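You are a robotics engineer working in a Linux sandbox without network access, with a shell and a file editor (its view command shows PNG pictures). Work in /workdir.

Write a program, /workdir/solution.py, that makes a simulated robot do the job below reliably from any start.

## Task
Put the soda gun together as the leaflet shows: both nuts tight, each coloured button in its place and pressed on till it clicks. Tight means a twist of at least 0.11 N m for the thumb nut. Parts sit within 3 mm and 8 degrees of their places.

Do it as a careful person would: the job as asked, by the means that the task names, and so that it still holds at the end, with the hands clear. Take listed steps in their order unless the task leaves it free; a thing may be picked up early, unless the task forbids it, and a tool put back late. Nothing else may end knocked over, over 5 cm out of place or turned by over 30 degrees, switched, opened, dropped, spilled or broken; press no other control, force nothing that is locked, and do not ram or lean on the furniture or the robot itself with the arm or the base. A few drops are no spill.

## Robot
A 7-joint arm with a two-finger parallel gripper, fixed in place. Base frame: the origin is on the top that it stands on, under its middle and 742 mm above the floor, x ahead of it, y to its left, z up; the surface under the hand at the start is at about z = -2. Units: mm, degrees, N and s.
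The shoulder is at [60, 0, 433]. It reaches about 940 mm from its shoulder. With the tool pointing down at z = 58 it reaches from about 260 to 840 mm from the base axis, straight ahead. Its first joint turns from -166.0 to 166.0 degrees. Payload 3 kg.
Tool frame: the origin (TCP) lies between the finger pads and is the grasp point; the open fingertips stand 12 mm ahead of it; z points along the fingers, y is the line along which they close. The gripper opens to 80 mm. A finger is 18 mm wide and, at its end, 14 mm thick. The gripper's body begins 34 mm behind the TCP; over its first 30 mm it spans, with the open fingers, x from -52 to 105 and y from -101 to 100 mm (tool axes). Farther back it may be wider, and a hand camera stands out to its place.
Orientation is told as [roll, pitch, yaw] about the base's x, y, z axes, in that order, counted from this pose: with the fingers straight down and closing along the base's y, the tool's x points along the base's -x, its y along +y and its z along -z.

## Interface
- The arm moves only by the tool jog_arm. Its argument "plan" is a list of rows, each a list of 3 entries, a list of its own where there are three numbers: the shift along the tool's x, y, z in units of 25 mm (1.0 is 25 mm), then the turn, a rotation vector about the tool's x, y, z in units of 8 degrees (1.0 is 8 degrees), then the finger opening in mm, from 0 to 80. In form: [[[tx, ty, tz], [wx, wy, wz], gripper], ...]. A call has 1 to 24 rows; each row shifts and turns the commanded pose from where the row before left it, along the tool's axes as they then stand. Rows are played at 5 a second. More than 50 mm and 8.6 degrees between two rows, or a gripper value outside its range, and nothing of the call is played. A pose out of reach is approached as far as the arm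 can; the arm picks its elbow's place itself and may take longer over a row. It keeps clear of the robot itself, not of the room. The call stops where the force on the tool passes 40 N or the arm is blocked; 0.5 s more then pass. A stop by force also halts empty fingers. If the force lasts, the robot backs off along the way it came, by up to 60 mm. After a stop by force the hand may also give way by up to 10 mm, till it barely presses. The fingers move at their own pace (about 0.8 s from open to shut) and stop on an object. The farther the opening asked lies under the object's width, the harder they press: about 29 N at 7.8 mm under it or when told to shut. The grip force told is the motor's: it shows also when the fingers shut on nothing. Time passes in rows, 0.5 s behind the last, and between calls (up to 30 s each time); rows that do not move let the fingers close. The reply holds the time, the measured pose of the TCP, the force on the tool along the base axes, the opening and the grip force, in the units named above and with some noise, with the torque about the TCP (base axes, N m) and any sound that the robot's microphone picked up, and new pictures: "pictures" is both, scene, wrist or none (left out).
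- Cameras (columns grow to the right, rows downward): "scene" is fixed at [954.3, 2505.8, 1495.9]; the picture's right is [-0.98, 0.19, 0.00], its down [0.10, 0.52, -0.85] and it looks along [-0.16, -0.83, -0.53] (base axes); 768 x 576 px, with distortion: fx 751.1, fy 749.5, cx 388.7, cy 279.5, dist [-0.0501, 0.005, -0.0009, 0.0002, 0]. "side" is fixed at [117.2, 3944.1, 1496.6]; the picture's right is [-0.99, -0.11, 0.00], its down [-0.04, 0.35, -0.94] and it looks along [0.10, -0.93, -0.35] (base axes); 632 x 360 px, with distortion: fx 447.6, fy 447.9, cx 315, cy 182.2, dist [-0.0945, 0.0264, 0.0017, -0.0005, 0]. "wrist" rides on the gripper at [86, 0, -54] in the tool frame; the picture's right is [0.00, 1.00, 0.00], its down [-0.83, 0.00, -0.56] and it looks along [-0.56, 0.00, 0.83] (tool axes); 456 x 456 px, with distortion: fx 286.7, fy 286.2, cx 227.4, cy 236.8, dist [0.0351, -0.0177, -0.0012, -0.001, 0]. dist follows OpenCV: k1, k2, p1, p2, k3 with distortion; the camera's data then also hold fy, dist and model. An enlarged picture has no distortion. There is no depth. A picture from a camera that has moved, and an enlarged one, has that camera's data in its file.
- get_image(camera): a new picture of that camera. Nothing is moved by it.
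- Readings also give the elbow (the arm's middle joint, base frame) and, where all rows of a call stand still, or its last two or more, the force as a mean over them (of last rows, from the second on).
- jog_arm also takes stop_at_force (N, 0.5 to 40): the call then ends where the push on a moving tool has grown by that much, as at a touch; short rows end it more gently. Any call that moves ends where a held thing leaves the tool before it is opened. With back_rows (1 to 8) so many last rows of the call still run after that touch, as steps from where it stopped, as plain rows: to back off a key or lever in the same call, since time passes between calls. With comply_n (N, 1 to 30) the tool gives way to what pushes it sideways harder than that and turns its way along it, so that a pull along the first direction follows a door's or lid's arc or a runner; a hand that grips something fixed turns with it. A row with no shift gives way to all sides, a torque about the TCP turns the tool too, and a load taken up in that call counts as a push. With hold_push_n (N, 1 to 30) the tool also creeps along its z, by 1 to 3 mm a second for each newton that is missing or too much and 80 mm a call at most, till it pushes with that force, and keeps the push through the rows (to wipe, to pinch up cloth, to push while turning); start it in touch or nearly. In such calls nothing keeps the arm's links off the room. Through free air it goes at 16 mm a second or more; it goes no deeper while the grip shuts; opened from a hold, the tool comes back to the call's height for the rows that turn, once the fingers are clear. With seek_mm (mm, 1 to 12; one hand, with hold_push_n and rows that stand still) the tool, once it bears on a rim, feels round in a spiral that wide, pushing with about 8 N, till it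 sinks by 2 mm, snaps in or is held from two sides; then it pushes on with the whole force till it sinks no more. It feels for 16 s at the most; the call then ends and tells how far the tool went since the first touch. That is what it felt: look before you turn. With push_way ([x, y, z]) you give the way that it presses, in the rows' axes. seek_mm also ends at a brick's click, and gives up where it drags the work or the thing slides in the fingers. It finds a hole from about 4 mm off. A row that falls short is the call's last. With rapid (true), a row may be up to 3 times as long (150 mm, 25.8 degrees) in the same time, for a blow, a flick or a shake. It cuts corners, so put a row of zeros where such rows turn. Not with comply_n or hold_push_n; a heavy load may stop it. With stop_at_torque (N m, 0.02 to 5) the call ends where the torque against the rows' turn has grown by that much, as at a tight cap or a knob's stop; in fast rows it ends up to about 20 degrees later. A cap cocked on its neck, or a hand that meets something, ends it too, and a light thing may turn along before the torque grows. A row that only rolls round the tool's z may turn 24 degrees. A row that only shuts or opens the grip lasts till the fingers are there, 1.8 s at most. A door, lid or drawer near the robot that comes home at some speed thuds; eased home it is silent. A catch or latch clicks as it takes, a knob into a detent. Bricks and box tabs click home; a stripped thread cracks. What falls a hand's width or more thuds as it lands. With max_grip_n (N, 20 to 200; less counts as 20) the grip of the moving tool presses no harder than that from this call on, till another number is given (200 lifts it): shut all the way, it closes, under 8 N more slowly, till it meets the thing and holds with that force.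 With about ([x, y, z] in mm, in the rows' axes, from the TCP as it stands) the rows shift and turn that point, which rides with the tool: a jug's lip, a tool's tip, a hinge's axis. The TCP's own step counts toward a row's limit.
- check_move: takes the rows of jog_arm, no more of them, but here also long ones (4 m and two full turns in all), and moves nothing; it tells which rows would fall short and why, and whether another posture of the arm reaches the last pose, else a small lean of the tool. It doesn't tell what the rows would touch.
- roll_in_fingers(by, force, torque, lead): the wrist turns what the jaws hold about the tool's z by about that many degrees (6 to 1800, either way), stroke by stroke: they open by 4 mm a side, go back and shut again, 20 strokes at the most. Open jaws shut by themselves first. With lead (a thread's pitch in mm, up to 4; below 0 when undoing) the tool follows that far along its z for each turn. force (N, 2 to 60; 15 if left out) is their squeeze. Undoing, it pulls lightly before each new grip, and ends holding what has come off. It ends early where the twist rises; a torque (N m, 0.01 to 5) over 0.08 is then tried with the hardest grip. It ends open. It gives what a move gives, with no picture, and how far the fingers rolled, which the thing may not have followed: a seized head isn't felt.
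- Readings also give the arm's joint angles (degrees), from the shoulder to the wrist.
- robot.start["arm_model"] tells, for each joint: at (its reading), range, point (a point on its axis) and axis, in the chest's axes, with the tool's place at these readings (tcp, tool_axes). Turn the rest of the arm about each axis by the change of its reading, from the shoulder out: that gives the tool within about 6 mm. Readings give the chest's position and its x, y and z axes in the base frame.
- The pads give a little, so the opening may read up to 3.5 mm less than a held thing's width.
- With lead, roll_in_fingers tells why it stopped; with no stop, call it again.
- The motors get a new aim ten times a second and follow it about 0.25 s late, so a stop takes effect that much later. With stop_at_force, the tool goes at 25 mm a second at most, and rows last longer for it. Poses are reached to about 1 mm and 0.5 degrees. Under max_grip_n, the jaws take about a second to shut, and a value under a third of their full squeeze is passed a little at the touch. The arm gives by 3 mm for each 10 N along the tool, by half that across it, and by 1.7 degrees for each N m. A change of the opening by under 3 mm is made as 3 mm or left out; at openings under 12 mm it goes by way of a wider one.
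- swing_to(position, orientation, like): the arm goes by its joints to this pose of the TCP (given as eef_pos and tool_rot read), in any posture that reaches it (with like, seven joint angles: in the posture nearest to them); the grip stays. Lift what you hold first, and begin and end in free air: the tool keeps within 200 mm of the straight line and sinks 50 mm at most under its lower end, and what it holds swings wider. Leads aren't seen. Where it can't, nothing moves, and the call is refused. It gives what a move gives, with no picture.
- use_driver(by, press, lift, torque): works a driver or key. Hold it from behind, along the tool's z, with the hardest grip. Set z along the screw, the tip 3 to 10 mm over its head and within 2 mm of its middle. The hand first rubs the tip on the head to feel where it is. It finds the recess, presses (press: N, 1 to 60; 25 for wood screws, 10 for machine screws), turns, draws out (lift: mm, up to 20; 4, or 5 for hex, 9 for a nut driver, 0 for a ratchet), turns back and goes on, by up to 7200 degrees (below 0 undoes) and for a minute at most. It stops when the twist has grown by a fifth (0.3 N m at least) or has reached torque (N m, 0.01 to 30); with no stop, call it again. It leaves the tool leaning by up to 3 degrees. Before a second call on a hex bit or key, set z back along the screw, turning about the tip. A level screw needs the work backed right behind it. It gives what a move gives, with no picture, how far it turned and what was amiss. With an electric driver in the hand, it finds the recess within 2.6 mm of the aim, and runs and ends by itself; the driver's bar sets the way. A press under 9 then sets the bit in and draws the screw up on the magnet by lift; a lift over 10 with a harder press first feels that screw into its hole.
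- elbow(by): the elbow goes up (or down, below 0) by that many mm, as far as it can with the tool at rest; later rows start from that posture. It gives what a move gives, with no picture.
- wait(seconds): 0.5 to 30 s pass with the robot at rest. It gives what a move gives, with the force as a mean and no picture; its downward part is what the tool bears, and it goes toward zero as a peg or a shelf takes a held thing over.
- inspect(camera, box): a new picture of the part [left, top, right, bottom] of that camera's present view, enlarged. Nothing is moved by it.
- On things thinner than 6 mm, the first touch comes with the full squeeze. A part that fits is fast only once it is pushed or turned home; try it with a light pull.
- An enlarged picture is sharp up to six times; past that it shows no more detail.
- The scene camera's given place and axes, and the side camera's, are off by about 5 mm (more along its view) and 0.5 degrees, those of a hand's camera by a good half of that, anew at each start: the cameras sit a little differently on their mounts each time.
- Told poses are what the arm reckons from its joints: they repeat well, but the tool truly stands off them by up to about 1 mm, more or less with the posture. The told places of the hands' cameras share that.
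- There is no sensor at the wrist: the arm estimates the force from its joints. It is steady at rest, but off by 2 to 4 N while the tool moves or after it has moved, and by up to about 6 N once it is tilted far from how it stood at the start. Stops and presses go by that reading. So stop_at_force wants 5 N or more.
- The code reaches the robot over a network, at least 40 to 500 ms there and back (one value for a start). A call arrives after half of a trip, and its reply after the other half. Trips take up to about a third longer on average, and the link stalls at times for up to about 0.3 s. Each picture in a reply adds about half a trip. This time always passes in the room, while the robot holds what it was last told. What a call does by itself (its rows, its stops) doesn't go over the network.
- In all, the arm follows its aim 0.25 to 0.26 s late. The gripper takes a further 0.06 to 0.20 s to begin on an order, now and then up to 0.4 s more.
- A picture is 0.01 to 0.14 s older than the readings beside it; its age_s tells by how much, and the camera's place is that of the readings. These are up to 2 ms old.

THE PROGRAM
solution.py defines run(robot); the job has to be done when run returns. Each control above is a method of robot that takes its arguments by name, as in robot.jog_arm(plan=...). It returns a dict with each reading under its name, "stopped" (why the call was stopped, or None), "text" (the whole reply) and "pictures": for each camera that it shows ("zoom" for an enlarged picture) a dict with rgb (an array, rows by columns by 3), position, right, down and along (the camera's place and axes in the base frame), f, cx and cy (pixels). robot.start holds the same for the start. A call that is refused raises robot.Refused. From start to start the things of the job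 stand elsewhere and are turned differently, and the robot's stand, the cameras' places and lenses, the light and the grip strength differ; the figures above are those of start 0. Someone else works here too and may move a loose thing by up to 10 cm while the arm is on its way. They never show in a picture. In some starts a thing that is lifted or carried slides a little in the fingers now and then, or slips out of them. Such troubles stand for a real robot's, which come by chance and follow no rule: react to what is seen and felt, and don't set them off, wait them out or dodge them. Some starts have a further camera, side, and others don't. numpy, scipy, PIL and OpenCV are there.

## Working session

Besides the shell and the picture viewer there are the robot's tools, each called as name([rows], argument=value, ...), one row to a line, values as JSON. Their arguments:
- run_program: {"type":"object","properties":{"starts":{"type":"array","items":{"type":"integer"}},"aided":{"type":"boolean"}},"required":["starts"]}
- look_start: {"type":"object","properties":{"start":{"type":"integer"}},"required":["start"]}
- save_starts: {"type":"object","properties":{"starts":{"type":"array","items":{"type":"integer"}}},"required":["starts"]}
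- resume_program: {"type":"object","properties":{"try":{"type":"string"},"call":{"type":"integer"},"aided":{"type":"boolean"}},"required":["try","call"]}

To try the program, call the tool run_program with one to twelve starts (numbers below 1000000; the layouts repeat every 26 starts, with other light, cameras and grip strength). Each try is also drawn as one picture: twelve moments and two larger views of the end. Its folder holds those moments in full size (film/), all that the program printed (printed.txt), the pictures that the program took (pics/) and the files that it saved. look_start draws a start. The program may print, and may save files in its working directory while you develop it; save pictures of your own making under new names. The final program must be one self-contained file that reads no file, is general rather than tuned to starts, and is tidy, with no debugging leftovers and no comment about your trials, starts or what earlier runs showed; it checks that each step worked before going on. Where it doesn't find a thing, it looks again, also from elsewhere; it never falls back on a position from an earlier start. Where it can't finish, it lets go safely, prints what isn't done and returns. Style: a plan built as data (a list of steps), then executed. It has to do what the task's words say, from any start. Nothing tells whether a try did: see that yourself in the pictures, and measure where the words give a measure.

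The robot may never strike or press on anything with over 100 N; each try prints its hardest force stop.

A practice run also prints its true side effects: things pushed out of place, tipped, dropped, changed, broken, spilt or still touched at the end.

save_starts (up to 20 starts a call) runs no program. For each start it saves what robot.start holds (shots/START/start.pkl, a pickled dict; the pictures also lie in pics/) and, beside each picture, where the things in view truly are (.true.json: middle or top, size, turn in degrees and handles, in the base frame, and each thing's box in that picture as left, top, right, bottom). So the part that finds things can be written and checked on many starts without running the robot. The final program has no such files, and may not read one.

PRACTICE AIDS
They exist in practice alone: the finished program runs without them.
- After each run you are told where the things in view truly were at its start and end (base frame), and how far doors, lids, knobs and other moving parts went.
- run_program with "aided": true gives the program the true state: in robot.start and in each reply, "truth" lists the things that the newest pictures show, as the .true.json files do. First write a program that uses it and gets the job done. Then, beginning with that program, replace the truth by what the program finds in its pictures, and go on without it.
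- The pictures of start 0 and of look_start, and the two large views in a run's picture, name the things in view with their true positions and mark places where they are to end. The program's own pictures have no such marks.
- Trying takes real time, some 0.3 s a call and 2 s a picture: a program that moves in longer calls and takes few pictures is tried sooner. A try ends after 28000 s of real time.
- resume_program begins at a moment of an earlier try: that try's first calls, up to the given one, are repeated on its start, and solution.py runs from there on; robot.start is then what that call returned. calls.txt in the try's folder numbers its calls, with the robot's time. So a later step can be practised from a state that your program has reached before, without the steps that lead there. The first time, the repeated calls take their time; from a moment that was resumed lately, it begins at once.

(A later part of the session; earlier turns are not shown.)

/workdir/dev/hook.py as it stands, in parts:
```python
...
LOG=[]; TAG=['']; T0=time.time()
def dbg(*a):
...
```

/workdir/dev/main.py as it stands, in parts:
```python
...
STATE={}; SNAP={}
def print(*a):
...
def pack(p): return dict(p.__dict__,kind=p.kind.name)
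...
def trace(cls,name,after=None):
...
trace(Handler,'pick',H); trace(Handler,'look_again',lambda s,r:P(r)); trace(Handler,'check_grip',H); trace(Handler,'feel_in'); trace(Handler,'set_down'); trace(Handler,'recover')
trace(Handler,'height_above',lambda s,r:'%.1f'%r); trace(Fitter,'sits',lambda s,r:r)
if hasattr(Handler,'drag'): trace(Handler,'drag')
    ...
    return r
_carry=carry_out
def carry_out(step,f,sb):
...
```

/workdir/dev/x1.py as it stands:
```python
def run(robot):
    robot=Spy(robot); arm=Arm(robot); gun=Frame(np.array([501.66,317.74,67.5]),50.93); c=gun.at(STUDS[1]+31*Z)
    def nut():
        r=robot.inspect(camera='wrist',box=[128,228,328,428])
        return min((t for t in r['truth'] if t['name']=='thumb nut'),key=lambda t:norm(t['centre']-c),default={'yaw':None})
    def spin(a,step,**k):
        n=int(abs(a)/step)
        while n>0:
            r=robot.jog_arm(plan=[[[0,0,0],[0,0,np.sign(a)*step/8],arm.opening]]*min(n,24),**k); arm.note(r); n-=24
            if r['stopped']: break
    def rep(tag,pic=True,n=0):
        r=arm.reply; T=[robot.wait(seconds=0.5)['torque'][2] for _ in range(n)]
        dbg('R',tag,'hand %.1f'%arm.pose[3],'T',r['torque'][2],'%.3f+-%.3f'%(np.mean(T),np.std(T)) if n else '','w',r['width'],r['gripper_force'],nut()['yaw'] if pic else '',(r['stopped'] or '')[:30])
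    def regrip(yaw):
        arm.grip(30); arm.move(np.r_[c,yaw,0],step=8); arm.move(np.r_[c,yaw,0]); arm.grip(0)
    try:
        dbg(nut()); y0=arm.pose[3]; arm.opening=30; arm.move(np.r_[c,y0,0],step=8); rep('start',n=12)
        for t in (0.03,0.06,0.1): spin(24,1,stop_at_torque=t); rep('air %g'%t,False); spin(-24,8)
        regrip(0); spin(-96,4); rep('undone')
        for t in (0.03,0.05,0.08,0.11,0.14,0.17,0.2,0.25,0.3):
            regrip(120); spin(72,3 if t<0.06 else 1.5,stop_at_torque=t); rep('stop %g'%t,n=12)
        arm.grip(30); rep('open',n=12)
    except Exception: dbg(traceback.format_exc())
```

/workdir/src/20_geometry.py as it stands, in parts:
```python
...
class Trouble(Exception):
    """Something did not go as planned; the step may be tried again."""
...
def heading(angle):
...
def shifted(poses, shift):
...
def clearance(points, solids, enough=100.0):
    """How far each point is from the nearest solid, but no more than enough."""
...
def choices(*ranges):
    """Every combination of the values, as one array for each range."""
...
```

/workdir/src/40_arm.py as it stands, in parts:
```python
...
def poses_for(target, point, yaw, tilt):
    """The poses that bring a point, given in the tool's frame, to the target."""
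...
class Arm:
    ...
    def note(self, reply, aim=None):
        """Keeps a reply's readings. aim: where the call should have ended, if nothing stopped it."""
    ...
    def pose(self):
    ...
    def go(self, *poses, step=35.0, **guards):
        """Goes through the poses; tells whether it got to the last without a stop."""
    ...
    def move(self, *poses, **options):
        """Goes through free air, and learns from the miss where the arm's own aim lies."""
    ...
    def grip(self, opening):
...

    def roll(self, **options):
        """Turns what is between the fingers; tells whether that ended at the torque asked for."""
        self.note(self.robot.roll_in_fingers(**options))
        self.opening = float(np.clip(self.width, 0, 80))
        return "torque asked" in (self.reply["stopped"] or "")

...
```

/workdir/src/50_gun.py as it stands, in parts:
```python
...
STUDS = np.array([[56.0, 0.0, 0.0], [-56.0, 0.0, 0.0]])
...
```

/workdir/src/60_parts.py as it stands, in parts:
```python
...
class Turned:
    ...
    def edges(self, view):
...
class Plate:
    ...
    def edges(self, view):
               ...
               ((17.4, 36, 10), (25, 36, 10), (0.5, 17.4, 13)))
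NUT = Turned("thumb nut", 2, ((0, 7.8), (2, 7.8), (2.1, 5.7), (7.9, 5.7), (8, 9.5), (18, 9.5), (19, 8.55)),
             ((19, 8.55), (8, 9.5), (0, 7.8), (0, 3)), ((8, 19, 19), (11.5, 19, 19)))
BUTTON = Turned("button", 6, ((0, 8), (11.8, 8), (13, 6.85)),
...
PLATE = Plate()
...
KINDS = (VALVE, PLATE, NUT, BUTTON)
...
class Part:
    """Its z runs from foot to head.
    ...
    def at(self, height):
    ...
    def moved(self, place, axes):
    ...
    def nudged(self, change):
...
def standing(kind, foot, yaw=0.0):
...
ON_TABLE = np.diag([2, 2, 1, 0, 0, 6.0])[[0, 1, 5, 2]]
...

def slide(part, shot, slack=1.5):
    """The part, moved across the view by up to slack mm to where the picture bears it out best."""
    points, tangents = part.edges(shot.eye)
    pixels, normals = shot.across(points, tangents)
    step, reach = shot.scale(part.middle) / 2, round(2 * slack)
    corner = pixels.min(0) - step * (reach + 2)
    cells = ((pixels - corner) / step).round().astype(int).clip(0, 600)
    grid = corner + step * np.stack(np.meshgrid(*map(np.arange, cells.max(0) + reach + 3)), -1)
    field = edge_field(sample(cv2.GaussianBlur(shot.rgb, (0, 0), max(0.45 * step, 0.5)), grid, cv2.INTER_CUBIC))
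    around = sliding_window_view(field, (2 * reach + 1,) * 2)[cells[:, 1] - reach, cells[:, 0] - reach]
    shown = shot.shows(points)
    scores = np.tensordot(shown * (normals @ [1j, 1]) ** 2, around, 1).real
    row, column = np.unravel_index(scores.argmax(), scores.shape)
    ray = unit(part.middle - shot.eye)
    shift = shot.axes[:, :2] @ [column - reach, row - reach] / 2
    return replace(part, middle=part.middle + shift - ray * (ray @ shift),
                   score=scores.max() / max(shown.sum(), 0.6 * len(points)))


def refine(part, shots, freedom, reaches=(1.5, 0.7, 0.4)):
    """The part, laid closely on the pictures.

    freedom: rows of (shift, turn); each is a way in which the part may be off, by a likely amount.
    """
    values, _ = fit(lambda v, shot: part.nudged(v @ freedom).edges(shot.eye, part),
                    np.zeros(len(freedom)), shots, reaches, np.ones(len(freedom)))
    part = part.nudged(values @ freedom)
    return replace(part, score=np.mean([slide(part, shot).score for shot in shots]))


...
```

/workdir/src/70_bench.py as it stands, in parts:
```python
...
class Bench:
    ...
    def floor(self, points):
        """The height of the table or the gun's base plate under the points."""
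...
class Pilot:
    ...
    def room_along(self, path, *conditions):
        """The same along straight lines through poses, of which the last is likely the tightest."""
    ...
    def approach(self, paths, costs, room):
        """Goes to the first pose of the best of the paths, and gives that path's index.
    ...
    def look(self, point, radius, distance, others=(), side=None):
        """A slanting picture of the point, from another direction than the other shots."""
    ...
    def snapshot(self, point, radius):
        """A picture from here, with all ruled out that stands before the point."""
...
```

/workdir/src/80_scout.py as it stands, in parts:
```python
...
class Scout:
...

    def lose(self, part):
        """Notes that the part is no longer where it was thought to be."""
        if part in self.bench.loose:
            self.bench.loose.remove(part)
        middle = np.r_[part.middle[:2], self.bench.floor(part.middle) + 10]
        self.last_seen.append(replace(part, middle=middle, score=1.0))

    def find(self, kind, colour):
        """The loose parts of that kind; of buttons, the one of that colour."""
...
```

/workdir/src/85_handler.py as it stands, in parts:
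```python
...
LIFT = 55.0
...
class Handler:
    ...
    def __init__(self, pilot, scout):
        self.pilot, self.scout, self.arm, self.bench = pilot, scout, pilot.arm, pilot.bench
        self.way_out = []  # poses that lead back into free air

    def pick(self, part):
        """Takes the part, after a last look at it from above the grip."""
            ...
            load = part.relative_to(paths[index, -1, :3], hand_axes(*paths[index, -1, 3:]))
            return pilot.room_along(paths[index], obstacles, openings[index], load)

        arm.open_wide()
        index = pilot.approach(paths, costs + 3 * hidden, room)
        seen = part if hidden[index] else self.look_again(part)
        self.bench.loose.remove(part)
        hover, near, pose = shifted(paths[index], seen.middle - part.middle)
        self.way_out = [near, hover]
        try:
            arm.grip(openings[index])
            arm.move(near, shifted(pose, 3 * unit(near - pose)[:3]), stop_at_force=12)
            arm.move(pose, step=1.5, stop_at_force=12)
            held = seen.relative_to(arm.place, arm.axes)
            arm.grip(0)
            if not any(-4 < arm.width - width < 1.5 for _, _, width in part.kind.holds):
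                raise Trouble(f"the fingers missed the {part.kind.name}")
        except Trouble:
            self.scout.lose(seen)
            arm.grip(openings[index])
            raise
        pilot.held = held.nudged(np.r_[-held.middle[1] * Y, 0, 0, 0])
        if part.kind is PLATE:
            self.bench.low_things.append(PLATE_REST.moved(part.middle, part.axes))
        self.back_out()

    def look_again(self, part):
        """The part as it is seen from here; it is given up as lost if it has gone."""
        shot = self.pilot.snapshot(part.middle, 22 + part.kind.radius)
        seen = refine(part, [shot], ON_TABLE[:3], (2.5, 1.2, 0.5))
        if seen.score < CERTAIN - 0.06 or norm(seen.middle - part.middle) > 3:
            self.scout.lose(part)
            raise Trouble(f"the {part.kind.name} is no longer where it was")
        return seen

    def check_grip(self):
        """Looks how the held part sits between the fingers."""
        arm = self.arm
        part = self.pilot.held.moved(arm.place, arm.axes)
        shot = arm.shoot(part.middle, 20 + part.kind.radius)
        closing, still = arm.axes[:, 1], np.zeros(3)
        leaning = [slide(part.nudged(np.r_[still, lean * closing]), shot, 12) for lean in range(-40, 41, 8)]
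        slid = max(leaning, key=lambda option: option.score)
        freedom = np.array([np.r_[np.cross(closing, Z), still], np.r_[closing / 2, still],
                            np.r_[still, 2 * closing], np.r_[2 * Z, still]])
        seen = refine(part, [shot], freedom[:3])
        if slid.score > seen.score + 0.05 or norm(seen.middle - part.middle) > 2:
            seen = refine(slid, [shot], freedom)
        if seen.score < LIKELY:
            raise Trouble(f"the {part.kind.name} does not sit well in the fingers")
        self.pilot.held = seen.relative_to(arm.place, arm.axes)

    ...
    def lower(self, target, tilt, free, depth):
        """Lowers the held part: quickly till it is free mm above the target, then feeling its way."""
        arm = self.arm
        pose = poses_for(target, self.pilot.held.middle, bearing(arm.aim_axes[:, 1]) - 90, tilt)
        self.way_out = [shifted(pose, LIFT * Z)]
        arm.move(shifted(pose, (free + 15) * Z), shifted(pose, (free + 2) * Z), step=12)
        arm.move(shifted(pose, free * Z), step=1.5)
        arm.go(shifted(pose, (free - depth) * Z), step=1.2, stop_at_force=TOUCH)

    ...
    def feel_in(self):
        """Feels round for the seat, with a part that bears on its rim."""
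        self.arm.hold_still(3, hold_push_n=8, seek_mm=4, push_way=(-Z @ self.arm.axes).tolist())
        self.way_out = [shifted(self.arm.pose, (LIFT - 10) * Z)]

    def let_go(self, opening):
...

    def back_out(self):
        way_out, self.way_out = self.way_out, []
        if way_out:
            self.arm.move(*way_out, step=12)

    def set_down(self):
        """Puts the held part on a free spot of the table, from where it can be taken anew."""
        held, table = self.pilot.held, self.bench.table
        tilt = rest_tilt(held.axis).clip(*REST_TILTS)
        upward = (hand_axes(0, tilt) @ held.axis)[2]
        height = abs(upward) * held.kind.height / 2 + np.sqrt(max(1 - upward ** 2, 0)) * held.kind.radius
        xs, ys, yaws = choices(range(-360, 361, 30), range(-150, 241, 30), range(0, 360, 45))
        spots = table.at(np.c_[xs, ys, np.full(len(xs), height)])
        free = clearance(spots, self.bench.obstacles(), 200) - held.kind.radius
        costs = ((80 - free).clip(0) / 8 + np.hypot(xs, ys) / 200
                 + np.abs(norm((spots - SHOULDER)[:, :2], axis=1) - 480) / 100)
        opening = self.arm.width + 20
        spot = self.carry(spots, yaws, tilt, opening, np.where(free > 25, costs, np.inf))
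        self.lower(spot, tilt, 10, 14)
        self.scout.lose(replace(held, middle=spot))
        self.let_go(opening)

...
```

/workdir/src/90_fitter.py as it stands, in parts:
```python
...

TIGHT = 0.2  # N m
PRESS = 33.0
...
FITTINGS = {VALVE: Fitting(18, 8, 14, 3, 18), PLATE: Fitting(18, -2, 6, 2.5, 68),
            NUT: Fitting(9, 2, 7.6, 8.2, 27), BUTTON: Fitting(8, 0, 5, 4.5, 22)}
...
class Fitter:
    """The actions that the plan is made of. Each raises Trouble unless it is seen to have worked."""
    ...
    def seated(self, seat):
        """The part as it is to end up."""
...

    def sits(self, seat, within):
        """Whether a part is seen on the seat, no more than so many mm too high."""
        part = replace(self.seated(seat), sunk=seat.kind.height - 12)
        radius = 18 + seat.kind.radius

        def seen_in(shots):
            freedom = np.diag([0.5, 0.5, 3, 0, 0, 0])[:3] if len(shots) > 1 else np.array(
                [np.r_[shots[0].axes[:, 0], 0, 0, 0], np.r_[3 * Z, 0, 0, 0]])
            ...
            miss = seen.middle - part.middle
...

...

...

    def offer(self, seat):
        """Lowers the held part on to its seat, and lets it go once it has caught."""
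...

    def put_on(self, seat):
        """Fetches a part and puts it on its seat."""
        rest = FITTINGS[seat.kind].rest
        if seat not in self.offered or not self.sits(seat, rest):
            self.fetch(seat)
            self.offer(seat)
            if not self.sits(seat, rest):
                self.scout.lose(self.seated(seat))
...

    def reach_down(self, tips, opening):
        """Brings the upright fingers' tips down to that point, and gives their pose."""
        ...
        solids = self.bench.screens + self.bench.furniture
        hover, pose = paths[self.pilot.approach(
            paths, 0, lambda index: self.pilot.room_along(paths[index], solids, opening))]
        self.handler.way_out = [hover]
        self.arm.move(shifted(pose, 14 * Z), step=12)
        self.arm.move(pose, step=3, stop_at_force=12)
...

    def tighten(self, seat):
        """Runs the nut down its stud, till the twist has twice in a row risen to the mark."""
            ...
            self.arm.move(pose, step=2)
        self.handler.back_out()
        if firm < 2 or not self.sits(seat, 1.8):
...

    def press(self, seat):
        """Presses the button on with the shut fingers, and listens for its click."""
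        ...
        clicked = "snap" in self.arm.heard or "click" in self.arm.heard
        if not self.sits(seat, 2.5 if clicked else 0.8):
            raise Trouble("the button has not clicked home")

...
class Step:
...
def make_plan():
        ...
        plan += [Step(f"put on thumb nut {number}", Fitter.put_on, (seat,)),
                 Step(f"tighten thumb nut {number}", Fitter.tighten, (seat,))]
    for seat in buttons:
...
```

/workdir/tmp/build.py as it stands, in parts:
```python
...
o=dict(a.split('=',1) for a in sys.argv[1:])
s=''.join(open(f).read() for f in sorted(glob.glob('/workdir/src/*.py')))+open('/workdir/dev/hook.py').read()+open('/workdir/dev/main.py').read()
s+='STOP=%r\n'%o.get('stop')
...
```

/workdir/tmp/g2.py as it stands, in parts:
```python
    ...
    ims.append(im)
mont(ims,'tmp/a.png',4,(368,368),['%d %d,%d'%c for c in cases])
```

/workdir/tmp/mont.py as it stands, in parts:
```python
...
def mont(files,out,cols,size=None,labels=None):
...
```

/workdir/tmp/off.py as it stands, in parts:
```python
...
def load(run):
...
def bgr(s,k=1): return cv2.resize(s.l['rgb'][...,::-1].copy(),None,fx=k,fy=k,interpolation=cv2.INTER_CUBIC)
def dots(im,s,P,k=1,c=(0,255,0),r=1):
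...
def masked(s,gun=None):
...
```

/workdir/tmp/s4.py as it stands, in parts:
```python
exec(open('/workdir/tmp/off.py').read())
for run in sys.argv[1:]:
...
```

```bash
cd /workdir && f=$(ls -d runs/* | tail -1)/dbg.txt; grep -vE "^ +#" $f | sed 's/, /,/g' | cut -c1-150
```

```text
{'name': 'thumb nut','centre': [467.0,274.0,84.0],'size': [19.0,19.0,19.0],'yaw': 73.0,'tilt': 0,'foot_top_z': [74.0,93.0]}
R start hand 54.8 T 0.11 0.113+-0.008 w 28.3 0.0 73.0 
R air 0.03 hand 31.0 T -0.16  w 28.3 0.0  
R air 0.06 hand 51.1 T -0.03  w 28.3 0.1  stopped in row 5: the torque g
R air 0.1 hand 67.0 T -0.06  w 28.3 0.1  stopped in row 10: the torque 
R undone hand -264.2 T -0.05  w 17.6 28.9 168.0 
R stop 0.03 hand -249.3 T -0.11 -0.093+-0.005 w 17.6 29.2 158.0 stopped in row 5: the torque g
R stop 0.05 hand -243.3 T -0.12 -0.137+-0.011 w 17.6 29.3 156.0 stopped in row 3: the torque g
R stop 0.08 hand -244.1 T -0.1 -0.102+-0.011 w 17.6 28.6 152.0 stopped in row 4: the torque g
R stop 0.11 hand -246.2 T 0.04 0.012+-0.011 w 17.8 29.8 146.0 stopped in row 5: the torque g
R stop 0.14 hand 56.0 T -0.08 -0.038+-0.056 w 17.8 29.0 83.0 stopped in row 20: the torque 
R stop 0.17 hand -241.6 T -0.19 -0.112+-0.040 w 17.6 28.8 81.0 stopped in row 3: the torque g
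R stop 0.2 hand 48.2 T 0.03 -0.033+-0.064 w 17.8 28.7 73.0 
R stop 0.25 hand -256.5 T -0.07 0.010+-0.031 w 17.8 28.5 72.0 stopped in row 13: the torque 
R stop 0.3 hand -244.9 T -0.01 0.047+-0.034 w 17.6 29.5 72.0 stopped in row 4: the torque g
R open hand -244.7 T -0.01 -0.018+-0.009 w 29.6 0.1 72.0 
```

```bash
cd /workdir && python3 - <<'EOF'
p='dev/x1.py'; s=open(p).read()
s=s[:s.index('    try:')]+'''    try:
        y0=arm.pose[3]; arm.opening=30; arm.move(np.r_[c,y0,0],step=8)
        for w in (30,0,30,0):
            regrip(120); arm.grip(w); T=[]
            for k in range(16): spin(9,3); T.append(arm.reply['torque'][2])
            dbg('TW',w,np.mean(T).round(3),np.array(T),nut()['yaw'])
        for f in (4,8,15,29):
            regrip(0); spin(-48,4); arm.grip(30); a=nut()['yaw']; out=[]
            for k in range(2):
                r=robot.roll_in_fingers(by=120,force=f); arm.note(r); arm.opening=28; out+=[nut()['yaw'],r.get('fingers rolled'),r['stopped']]
            dbg('ROLL',f,a,out)
        for way in (heading(50.),-heading(50.),Z):
            regrip(50); F0=np.array(arm.reply['ft_force']); F=[]
            for k in range(1,7):
                r=robot.jog_arm(plan=[[(way@arm.axes/25).tolist(),[0,0,0],0]]*2); arm.note(r); F.append(((r['ft_force']-F0)@way,(arm.place-c)@way,arm.width))
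                if arm.width<16.5: break
            dbg('PULL',way,np.array(F).T); arm.grip(30); arm.move(shifted(arm.pose,15*Z),np.r_[c+15*Z,50,0])
    except Exception: dbg(traceback.format_exc())
'''
open(p,'w').write(s)
EOF
python3 tmp/build.py extra=dev/x1.py
```

```text
(no output)
```

resume_program(try="012_start0", call=158, aided=true)

```text
start 0: the program ran to its end; ended at 877 s after 170 calls; force stops 0; side effects: none; picture: runs/025_start0/film.png
truly, at the start (base frame, mm): valve middle [632.0, 416.0, 16.0], turned 126.0 degrees; valve middle [520.0, 474.0, 16.0], turned 172.0 degrees; valve middle [469.0, 642.0, 16.0], turned -37.0 degrees; valve middle [538.0, 188.0, 16.0], turned 121.0 degrees; valve middle [292.0, 264.0, 16.0], turned -176.0 degrees; valve middle [436.0, 318.0, 19.0], turned -65.0 degrees; button plate middle [694.0, 355.0, 14.0], turned -116.0 degrees; thumb nut middle [346.0, 393.0, 8.0], turned -31.0 degrees; thumb nut middle [371.0, 10.0, 8.0], turned -76.0 degrees; red button middle [619.0, 146.0, 5.0], turned 176.0 degrees; white button middle [352.0, 62.0, 5.0], turned -130.0 degrees; green button middle [402.0, 365.0, 5.0], turned 43.0 degrees; blue button middle [546.0, 81.0, 5.0], turned -50.0 degrees; leaflet middle [772.0, 62.0, 141.0], turned -134.0 degrees
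truly, at the end (base frame, mm): valve middle [509.0, 347.0, 68.0], turned 72.0 degrees; valve middle [492.0, 326.0, 68.0], turned 158.0 degrees; valve middle [475.0, 305.0, 68.0], turned 15.0 degrees; valve middle [496.0, 289.0, 68.0], turned 72.0 degrees; valve middle [513.0, 309.0, 68.0], turned -122.0 degrees; valve middle [530.0, 330.0, 68.0], turned -110.0 degrees; button plate middle [502.0, 317.0, 71.0], turned -130.0 degrees; thumb nut middle [537.0, 361.0, 84.0], turned -71.0 degrees; thumb nut middle [467.0, 274.0, 84.0], turned 75.0 degrees; green button middle [402.0, 365.0, 5.0], turned 43.0 degrees; plate rest middle [694.0, 355.0, 5.0], turned -116.0 degrees; valve stand middle [605.0, 499.0, 5.0], turned -132.0 degrees; leaflet middle [772.0, 62.0, 141.0], turned -134.0 degrees
```

```bash
cd /workdir && f=$(ls -d runs/* | tail -1)/dbg.txt; grep -vE "^ +#" $f | sed 's/, /,/g' | cut -c1-190
```

```text
TW 30 -0.123 [-0.34 -0.15 -0.17 -0.18 -0.04 -0.11 -0.14 -0.08 -0.06 -0.14 -0.26 -0.06 -0.04 -0.12 -0.07  0.  ] 73.0
TW 0 -0.023 [-0.01  0.02 -0.06  0.14  0.15 -0.05  0.07 -0.02 -0.16 -0.26 -0.09 -0.15  0.01  0.03  0.13 -0.12] 71.0
TW 30 -0.091 [-0.33 -0.21 -0.07  0.12 -0.06 -0.11 -0.08 -0.12 -0.17 -0.07 -0.26 -0.15 -0.08  0.33 -0.07 -0.13] 71.0
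TW 0 -0.018 [-0.01 -0.01 -0.23 -0.06  0.07 -0.04 -0.06  0.1  -0.01 -0.01  0.15  0.21 -0.06 -0.19 -0.17  0.03] 69.0
ROLL 4 70.0 [70.0,120.0,None,69.0,120.0,None]
ROLL 8 71.0 [70.0,120.0,None,70.0,120.0,None]
ROLL 15 71.0 [71.0,120.0,None,70.0,120.0,None]
ROLL 29 118.0 [86.0,41.0,'it turns too hard,or the strokes slip,at about 0.23 N m',75.0,18.0,'it turns too hard,or the strokes slip,at about 0.26 N m']
PULL [0.64 0.77 0.  ] [[ -4.31 -10.57 -13.96 -15.08 -15.53 -15.83]
 [  0.13   0.19   0.96   1.6    4.04   5.93]
 [ 17.7   17.7   17.7   17.7   17.7   17.8 ]]
PULL [-0.64 -0.77 -0.  ] [[ -6.09 -11.78 -13.24 -15.03 -15.41 -15.46]
 [ -2.53  -2.39  -1.14  -0.05   1.87   4.49]
 [ 17.7   17.7   17.2   17.3   17.3   17.3 ]]
PULL [0. 0. 1.] [[ -2.5  -8.8 -14.6 -15.5 -15.4  -0.6]
 [ -0.3  -0.3  -0.2   2.5   4.5  12. ]
 [ 17.7  17.7  17.7  17.3  17.3   0. ]]
```

```bash
cd /workdir && grep -E "jog2 g0|jog.* g0 " runs/025_start0/dbg.txt | awk '{for(i=1;i<=NF;i++) if($i=="w") printf "%s ",$(i+2)}' | cut -c150-420; echo; sed -n '/STEP press the yellow/,/STEP put on the orange/p' runs/021_start12/dbg.txt | sed -E 's/q \[[^]]*\]//; s/, /,/g' | cut -c1-230 | grep "#"; cat > tmp/v1.py <<'EOF'
"""v1.py RUN idx,idx,... [cols] [w]: pictures with the best logged fit"""
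exec(open('/workdir/tmp/off.py').read())
def unpack(d): return Part(**dict(d,kind={k.name:k for k in KINDS}[d['kind']]))
S,ex,gun=load(sys.argv[1]); ims=[]; I=eval('list(np.r_[%s])'%sys.argv[2])
for i in I:
    s=S[i]; im=bgr(s)
    if s.l.get('parts') and len(sys.argv)<6:
        p=max((unpack(r) for _,r in s.l['parts']),key=lambda p:p.score); dots(im,s,p.edges(s.eye)[0][::2])
    ims.append(im)
w=int(sys.argv[4]) if len(sys.argv)>4 else 300
mont(ims,'tmp/a.png',int(sys.argv[3]) if len(sys.argv)>3 else 5,(w,w),['%d %s'%(i,S[i].tag[:14]) for i in I])
EOF
python3 tmp/v1.py 021_start12 67,68,69,86,87,89,91,95,98,99,103,104,105,123,125
```

```text
 28.6 28.8 29.0 28.7 29.0 28.8 29.1 28.6 29.3 28.9 28.9 29.2 28.5 28.9 29.1 29.0 29.2 28.7 28.8 29.3 29.2 29.5 28.7 28.6 28.9 28.9 29.3 29.0 28.8 28.8 29.6 29.2 29.1 29.3 29.5 29.1 21.0 

   #504 1604.9 jog2 g0  [187.1,-523.4,140.8] [0.0,-0.5,-0.3] F [-0.4,-0.5,0.9] Tz 0.1 w 0.0 25.6 
   #505 1605.8 swing_to {'position': [187.1,-523.7,146.3],'like': [-76,28,0,128,0,24,-76]} [187.0,-523.3,146.3] [0.1,0.0,-0.2] F [-0.7,-1.1,-1.0] Tz 0.05 w 0.0 25.1 
   #506 1607.0 jog3 g0  [187.1,-523.9,115.7] [0.1,0.0,-0.3] F [-0.3,-1.6,1.0] Tz 0.13 w 0.0 25.3 
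   #507 1608.7 jog5 g0 {'stop_at_force': 12} [187.3,-523.7,101.4] [0.1,0.0,-0.2] F [0.1,-0.2,0.8] Tz 0.17 w 0.0 26.2 
   #508 1613.5 jog21 g0 {'stop_at_force': 33.0} [187.4,-524.6,95.9] [-0.1,0.0,-0.3] F [-1.2,-1.4,2.9] Tz -0.11 w 0.0 25.2  heard: snap stopped in row 20: the force on the tool changed by as much as was asked; the commanded pose no
   #509 1615.1 jog5 g0  [186.8,-522.6,145.7] [0.0,0.0,-0.2] F [0.8,0.4,0.4] Tz -0.02 w 0.0 25.2 
   #510 1616.3 wait {'seconds': 0.5} [187.0,-522.8,145.7] [0.0,0.0,-0.2] F [0.8,0.4,0.3] Tz -0.03 w 0.0 25.3 
   #511 pic 105 sits
```

View /workdir/tmp/a.png

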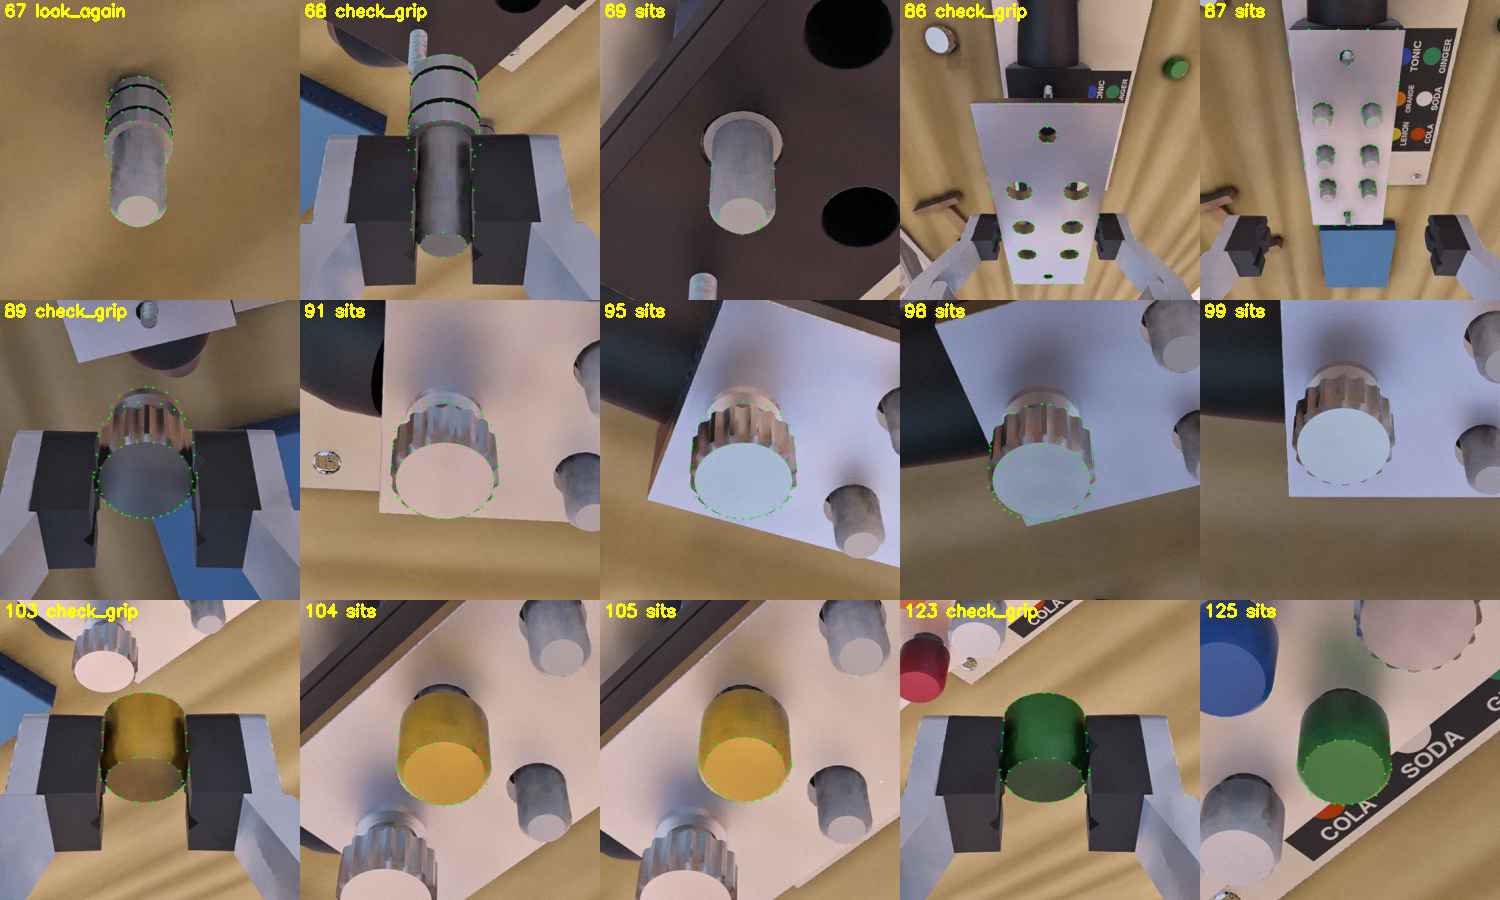

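```bash
cd /workdir && cat > tmp/s5.py <<'EOF'
exec(open('/workdir/tmp/off.py').read())
S,ex,gun=load('021_start12'); 
C=[]
for run in ('018_start26','018_start32','018_start67'):
    S2,_,g=load(run)
    for tag in set(s.tag for s in S2 if 'thumb' in s.tag): C.append(([masked(s) for s in S2 if s.tag==tag],np.array(tag.split(':')[2].split(','),float)))
base=((0, 7.8), (2, 7.8), (2.1, 5.7), (7.9, 5.7))
for prof,rims in ((((8,9.5),(18,9.5),(19,8.55)),((19,8.55),(8,9.5),(0,7.8),(0,3))),
                  (((8,9.5),(18,9.5),(19,8.55)),((19,8.55),(2,7.8),(0,7.8),(0,3))),
                  (((8,9.3),(18,9.3),(19,8.55)),((19,8.55),(0,7.8),(0,3))),
                  (((8,9.3),(17.5,9.3),(19,8.55)),((19,8.55),(2,7.8),(0,7.8),(0,3)))):
  K=replace(NUT,profile=base+prof,rims=rims); out=[]
  for i,st in ((90,0),(91,0),(94,1),(95,1),(96,1),(97,1),(98,1),(99,1),(100,1),(101,1)):
    s=masked(S[i]); part=standing(K,gun.at(STUDS[st]+6*Z)); fr=np.array([np.r_[s.axes[:,0],0,0,0],np.r_[3*Z,0,0,0]])
    R=sorted((refine(part.moved(l*Z,np.eye(3)),[s],fr) for l in (0,3,6,9)),key=lambda p:-p.score)
    o=[r for r in R if abs(r.middle[2]-R[0].middle[2])>0.4][0]
    out.append('%.1f:%.2f/%.2f'%(R[0].middle[2]-part.middle[2],R[0].score,o.score))
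  print(' '.join(out),np.array([refine(Part(K,c,np.eye(3)),P,ON_TABLE,(2,1)).score for P,c in C]))
EOF
python3 tmp/s5.py
```

```text
Traceback (most recent call last):
  File "/workdir/tmp/s5.py", line 16, in <module>
    o=[r for r in R if abs(r.middle[2]-R[0].middle[2])>0.4][0]
      ~~~~~~~~~~~~~~~~~~~~~~~~~~~~~~~~~~~~~~~~~~~~~~~~~~~~~^^^
IndexError: list index out of range
```

```bash
cd /workdir && sed -i 's/>0.4\]\[0\]/>0.4 or r is R[-1]][0]/' tmp/s5.py && python3 tmp/s5.py
```

```text
5.0:0.42/0.42 -0.1:0.42/0.38 4.9:0.40/0.38 -0.0:0.34/0.34 -0.2:0.33/0.23 0.2:0.31/0.15 0.1:0.29/0.27 0.0:0.31/0.29 0.1:0.38/0.20 0.2:0.38/0.36 [0.47 0.42 0.51 0.49 0.51 0.5 ]
4.9:0.47/0.46 -0.0:0.44/0.34 3.5:0.43/0.39 0.0:0.35/0.33 -0.2:0.36/0.21 0.3:0.33/0.17 0.4:0.35/0.15 0.1:0.35/0.30 0.1:0.41/0.22 0.2:0.37/0.25 [0.55 0.46 0.6  0.57 0.61 0.6 ]
5.0:0.51/0.51 2.3:0.43/0.42 5.0:0.44/0.34 0.0:0.36/0.34 -0.1:0.34/0.23 0.2:0.39/0.17 0.2:0.36/0.12 0.0:0.34/0.26 0.1:0.45/0.23 0.2:0.45/0.24 [0.54 0.46 0.59 0.57 0.57 0.57]
5.1:0.55/0.55 0.1:0.39/0.34 3.6:0.43/0.38 0.2:0.37/0.21 0.1:0.35/0.24 0.3:0.42/0.16 0.2:0.38/0.18 0.1:0.38/0.31 0.2:0.45/0.22 0.3:0.42/0.22 [0.56 0.48 0.6  0.58 0.58 0.58]
```

```bash
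cd /workdir && python3 - <<'EOF'
p='src/60_parts.py'; s=open(p).read()
s=s.replace("(8, 9.5), (18, 9.5), (19, 8.55)),\n             ((19, 8.55), (8, 9.5), (0, 7.8), (0, 3))","(8, 9.3), (17.5, 9.3), (19, 8.55)),\n             ((19, 8.55), (2, 7.8), (0, 7.8), (0, 3))")
s=s.replace('''def slide(part, shot, slack=1.5):
    """The part, moved across the view by up to slack mm to where the picture bears it out best."""''','''def slide(part, shot, slack=1.5, normal=None):
    """The part, moved by up to slack mm to where the picture bears it out best.

    It is moved in the plane with that normal, or else across the line of sight.
    """''')
s=s.replace('''    return replace(part, middle=part.middle + shift - ray * (ray @ shift),''','''    normal = ray if normal is None else normal
    return replace(part, middle=part.middle + shift - ray * (normal @ shift) / (normal @ ray),''')
s=s.replace('''def refine(part, shots''','''def likeliest(parts):
    return max(parts, key=lambda part: part.score)


def refine(part, shots''')
open(p,'w').write(s)

p='src/40_arm.py'; s=open(p).read()
s=s.replace('''    def roll(self''','''    def twist(self, angle):
        """Turns the hand about its own axis; clockwise from above if the angle is positive."""
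        count = int(abs(angle) / 15) + 1
        self.note(self.robot.jog_arm(plan=[[[0, 0, 0], [0, 0, angle / count / 8], self.opening]] * count))
        if self.reply["stopped"]:
            raise Trouble(self.reply["stopped"])

    def roll(self''')
open(p,'w').write(s)

p='src/85_handler.py'; s=open(p).read()
s=s.replace('''        leaning = [slide(part.nudged(np.r_[still, lean * closing]), shot, 12) for lean in range(-40, 41, 8)]
        slid = max(leaning, key=lambda option: option.score)
''','''        slid = likeliest(slide(part.nudged(np.r_[still, lean * closing]), shot, 12) for lean in range(-40, 41, 8))
''')
s=s.replace('''        seen = refine(part, [shot], ON_TABLE[:3], (2.5, 1.2, 0.5))
''','''        seen = refine(slide(part, shot, 3, Z), [shot], ON_TABLE[:3], (1, 0.5))
''')
s=s.replace('''    def look_again(self''','''    def drag(self, part):
        """Draws a part that cannot be gripped toward open ground, with the shut fingers on its top."""
        arm, obstacles = self.arm, self.bench.obstacles(but=part)
        ways, yaws, aside, beside = choices(range(0, 360, 30), range(0, 360, 10), (0, -5, 5), (0, -10, 10))
        shifts = (16 if part.kind is PLATE else 32) * heading(ways)
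        top = part.middle + (part.kind.height / 2 if part.stance else part.kind.radius) * Z
        poses = poses_for(top, np.c_[aside, beside, 0 * yaws + 12], yaws, 0 * yaws)
        paths = np.stack([shifted(poses, LIFT * Z), poses, shifted(poses, shifts)], 1)
        costs = (np.hypot(aside, beside) - clearance(top + shifts + 35 * Z, obstacles)) / 4
        blocked = clearance(part.middle + shifts, obstacles) < min(part.kind.radius, 10) + 3
        arm.grip(0)
        index = self.pilot.approach(paths, np.where(blocked, np.inf, costs),
                                    lambda index: self.pilot.room_along(paths[index], obstacles, 0))
        hover, pose, _ = paths[index]
        self.scout.lose(part, shifts[index] / 2)
        self.way_out = [hover]
        arm.move(shifted(pose, 4 * Z), stop_at_force=12)
        arm.go(shifted(pose, -6 * Z), step=0.6, stop_at_force=5)
        self.way_out = [shifted(hover, shifts[index])]
        arm.move(shifted(arm.pose, shifts[index] - 1.5 * Z), step=3, stop_at_force=20)
        self.back_out()

    def look_again(self''')
open(p,'w').write(s)

p='src/80_scout.py'; s=open(p).read()
s=s.replace('''    def lose(self, part):
        """Notes that the part is no longer where it was thought to be."""''','''    def lose(self, part, shift=0):
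        """Notes that the part is no longer where it was thought to be, but perhaps so far from there."""''')
s=s.replace("middle = np.r_[part.middle[:2], self.bench.floor(part.middle) + 10]","middle = np.r_[part.middle[:2], self.bench.floor(part.middle) + 10] + shift")
open(p,'w').write(s)

p='src/90_fitter.py'; s=open(p).read()
s=s.replace('TIGHT = 0.2 ','TIGHT = 0.16 ')
old=s[s.index('    def sits(self'):s.index('    def offer(self')]
s=s.replace(old,'''    def height_on(self, seat):
        """How much too high the part on the seat is; infinite if none is seen there."""
        part, radius = replace(self.seated(seat), sunk=-1 - seat.foot[2]), 18 + seat.kind.radius
        shots = []
        while len(shots) < 3:
            shots.append(self.pilot.look(part.at(seat.kind.height), radius, 170, shots) if shots
                         else self.pilot.snapshot(part.at(seat.kind.height), radius))
            toward = (shots[-1].eye - part.middle) * [1, 1, 0]
            seen = likeliest(slide(part.moved(lift * Z, np.eye(3)), shots[-1], 2, toward) for lift in (0, 3, 6))
            if seen.score > 0.3:
                return (seen.middle - part.middle)[2]
        return np.inf

    def fetch(self, seat):
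        """Takes a part for the seat, the one with most room round it first."""
        parts = self.scout.find(seat.kind, seat.colour)
        parts.sort(key=lambda part: -clearance(part.middle + 15 * Z, self.bench.obstacles(but=part)))
        for part in parts:
            with suppress(NoWay):
                self.handler.pick(part)
                return
        self.handler.drag(parts[0])
        raise Trouble(f"the {seat.kind.name} had to be drawn clear first")

''')
s=s.replace("if seat not in self.offered or not self.sits(seat, rest):","if seat not in self.offered or self.height_on(seat) > rest:").replace("if not self.sits(seat, rest):","if self.height_on(seat) > rest:")
s=s.replace("if not self.sits(seat, 2.5 if clicked else 0.8):","if self.height_on(seat) > (2.5 if clicked else 0.8):")
old=s[s.index('    def tighten(self'):s.index('    def press(self')]
s=s.replace(old,'''    def run_down(self, seat):
        """Rolls the nut down its stud, till it is seen on the plate and the twist has risen."""
        firm = False
        for _ in range(8):
            height = self.height_on(seat)
            if firm and height < 1.5:
                return
            if height > FITTINGS[NUT].rest:
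                self.bench.fitted.pop()
                self.put_on(seat)
            self.reach_down(self.seated(seat).at(15 + np.clip(height, 0, 5) / 2), 32)
            firm = self.arm.roll(by=900, lead=0.8, torque=TIGHT)
            self.handler.rise()
        raise Trouble("the nut does not go down")

    def tighten(self, seat):
        """Turns the nut on with the hardest grip till the fingers slip, and then tries its twist."""
        arm = self.arm
        self.reach_down(self.seated(seat).at(14.2), 29)
        for _ in range(4):
            arm.twist(arm.linkage.low[6] + 65 - arm.joints[6])
            arm.grip(0)
            arm.twist(180)
            arm.grip(29)
        firm = arm.roll(by=360, torque=TIGHT - 0.03)
        self.handler.rise()
        if not firm:
            raise Trouble("the nut is not tight yet")

''')
s=s.replace('''                 Step(f"tighten thumb''','''                 Step(f"run down thumb nut {number}", Fitter.run_down, (seat,)),
                 Step(f"tighten thumb''')
s=s.replace('''        hover, pose = paths[self.pilot.approach(
            paths, 0, lambda index: self.pilot.room_along(paths[index], solids, opening))]
        self.handler.way_out = [hover]
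''','''        _, pose = paths[self.pilot.approach(
            paths, 0, lambda index: self.pilot.room_along(paths[index], solids, opening))]
        self.handler.clear_height = pose[2] + 45
''')
s=s.replace("self.handler.back_out()","self.handler.rise()")
open(p,'w').write(s)

p='src/85_handler.py'; s=open(p).read()
s=s.replace('''        self.way_out = []  # poses that lead back into free air
''','''        self.way_out, self.clear_height = [], None  # back to free air: through these poses, then up
''')
s=s.replace("self.way_out = [near, hover]","self.way_out, self.clear_height = [near], hover[2]")
s=s.replace("        self.way_out = [hover]\n","        self.clear_height = hover[2]\n").replace("        self.way_out = [shifted(hover, shifts[index])]\n","")
s=s.replace("self.way_out = [shifted(pose, LIFT * Z)]","self.clear_height = pose[2] + LIFT").replace("        self.way_out = [shifted(self.arm.pose, (LIFT - 10) * Z)]\n","")
old=s[s.index('    def back_out(self'):s.index('    def set_down')]
s=s.replace(old,'''    def rise(self):
        """Takes the hand back into free air."""
        if self.clear_height is not None:
            poses = self.way_out or [np.r_[self.arm.aim_place, self.arm.pose[3:]]]
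            self.way_out = []
            self.arm.move(*poses, np.r_[poses[-1][:2], self.clear_height, poses[-1][3:]], step=12)
            self.clear_height = None

''')
s=s.replace("self.back_out()","self.rise()")
open(p,'w').write(s)
p='dev/main.py'; s=open(p).read()
s=s.replace("trace(Fitter,'sits',lambda s,r:r)","trace(Fitter,'height_on',lambda s,r:'%.1f s%.2f'%(r,STATE['best'].score))").replace("'sits'","'height_on'")
s=s.replace("_carry=carry_out","""_likeliest=likeliest
def likeliest(parts):
    r=STATE['best']=_likeliest(parts)
    if TAG[0]=='height_on': LOG[-1].setdefault('parts',[]).append((pack(r),pack(r)))
    return r
_carry=carry_out""")
open(p,'w').write(s)
EOF
cat > tmp/sum.sh <<'EOF'
#!/bin/bash
# one line for each step; arg 2: grep filter
grep -E "^STEP|^END|^< (height_above|height_on|check_grip|pick)|^> (feel_in|drag|set_down|sweep)|NOTHING|PRINT|REFUSED|Error" /workdir/runs/$1/dbg.txt | uniq | sed -e 's/^[<>] //' -e 's/height_above/h/' -e 's/height_on/on/' -e 's/check_grip held/cg/' -e 's/pick held/pk/' -e 's/  */ /g' -e 's/ lean / /' -e 's/ real [0-9]*//' -e 's/ call / #/' -e 's/put [io]n //' -e 's/the //g' | cut -c1-130 | tr '\n' ';' | sed 's/STEP/\n/g' | grep -E "${2:-.}" | cut -c1-${3:-600}; echo
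EOF
chmod +x tmp/sum.sh; python3 tmp/build.py tries=4
```

```text
(no output)
```

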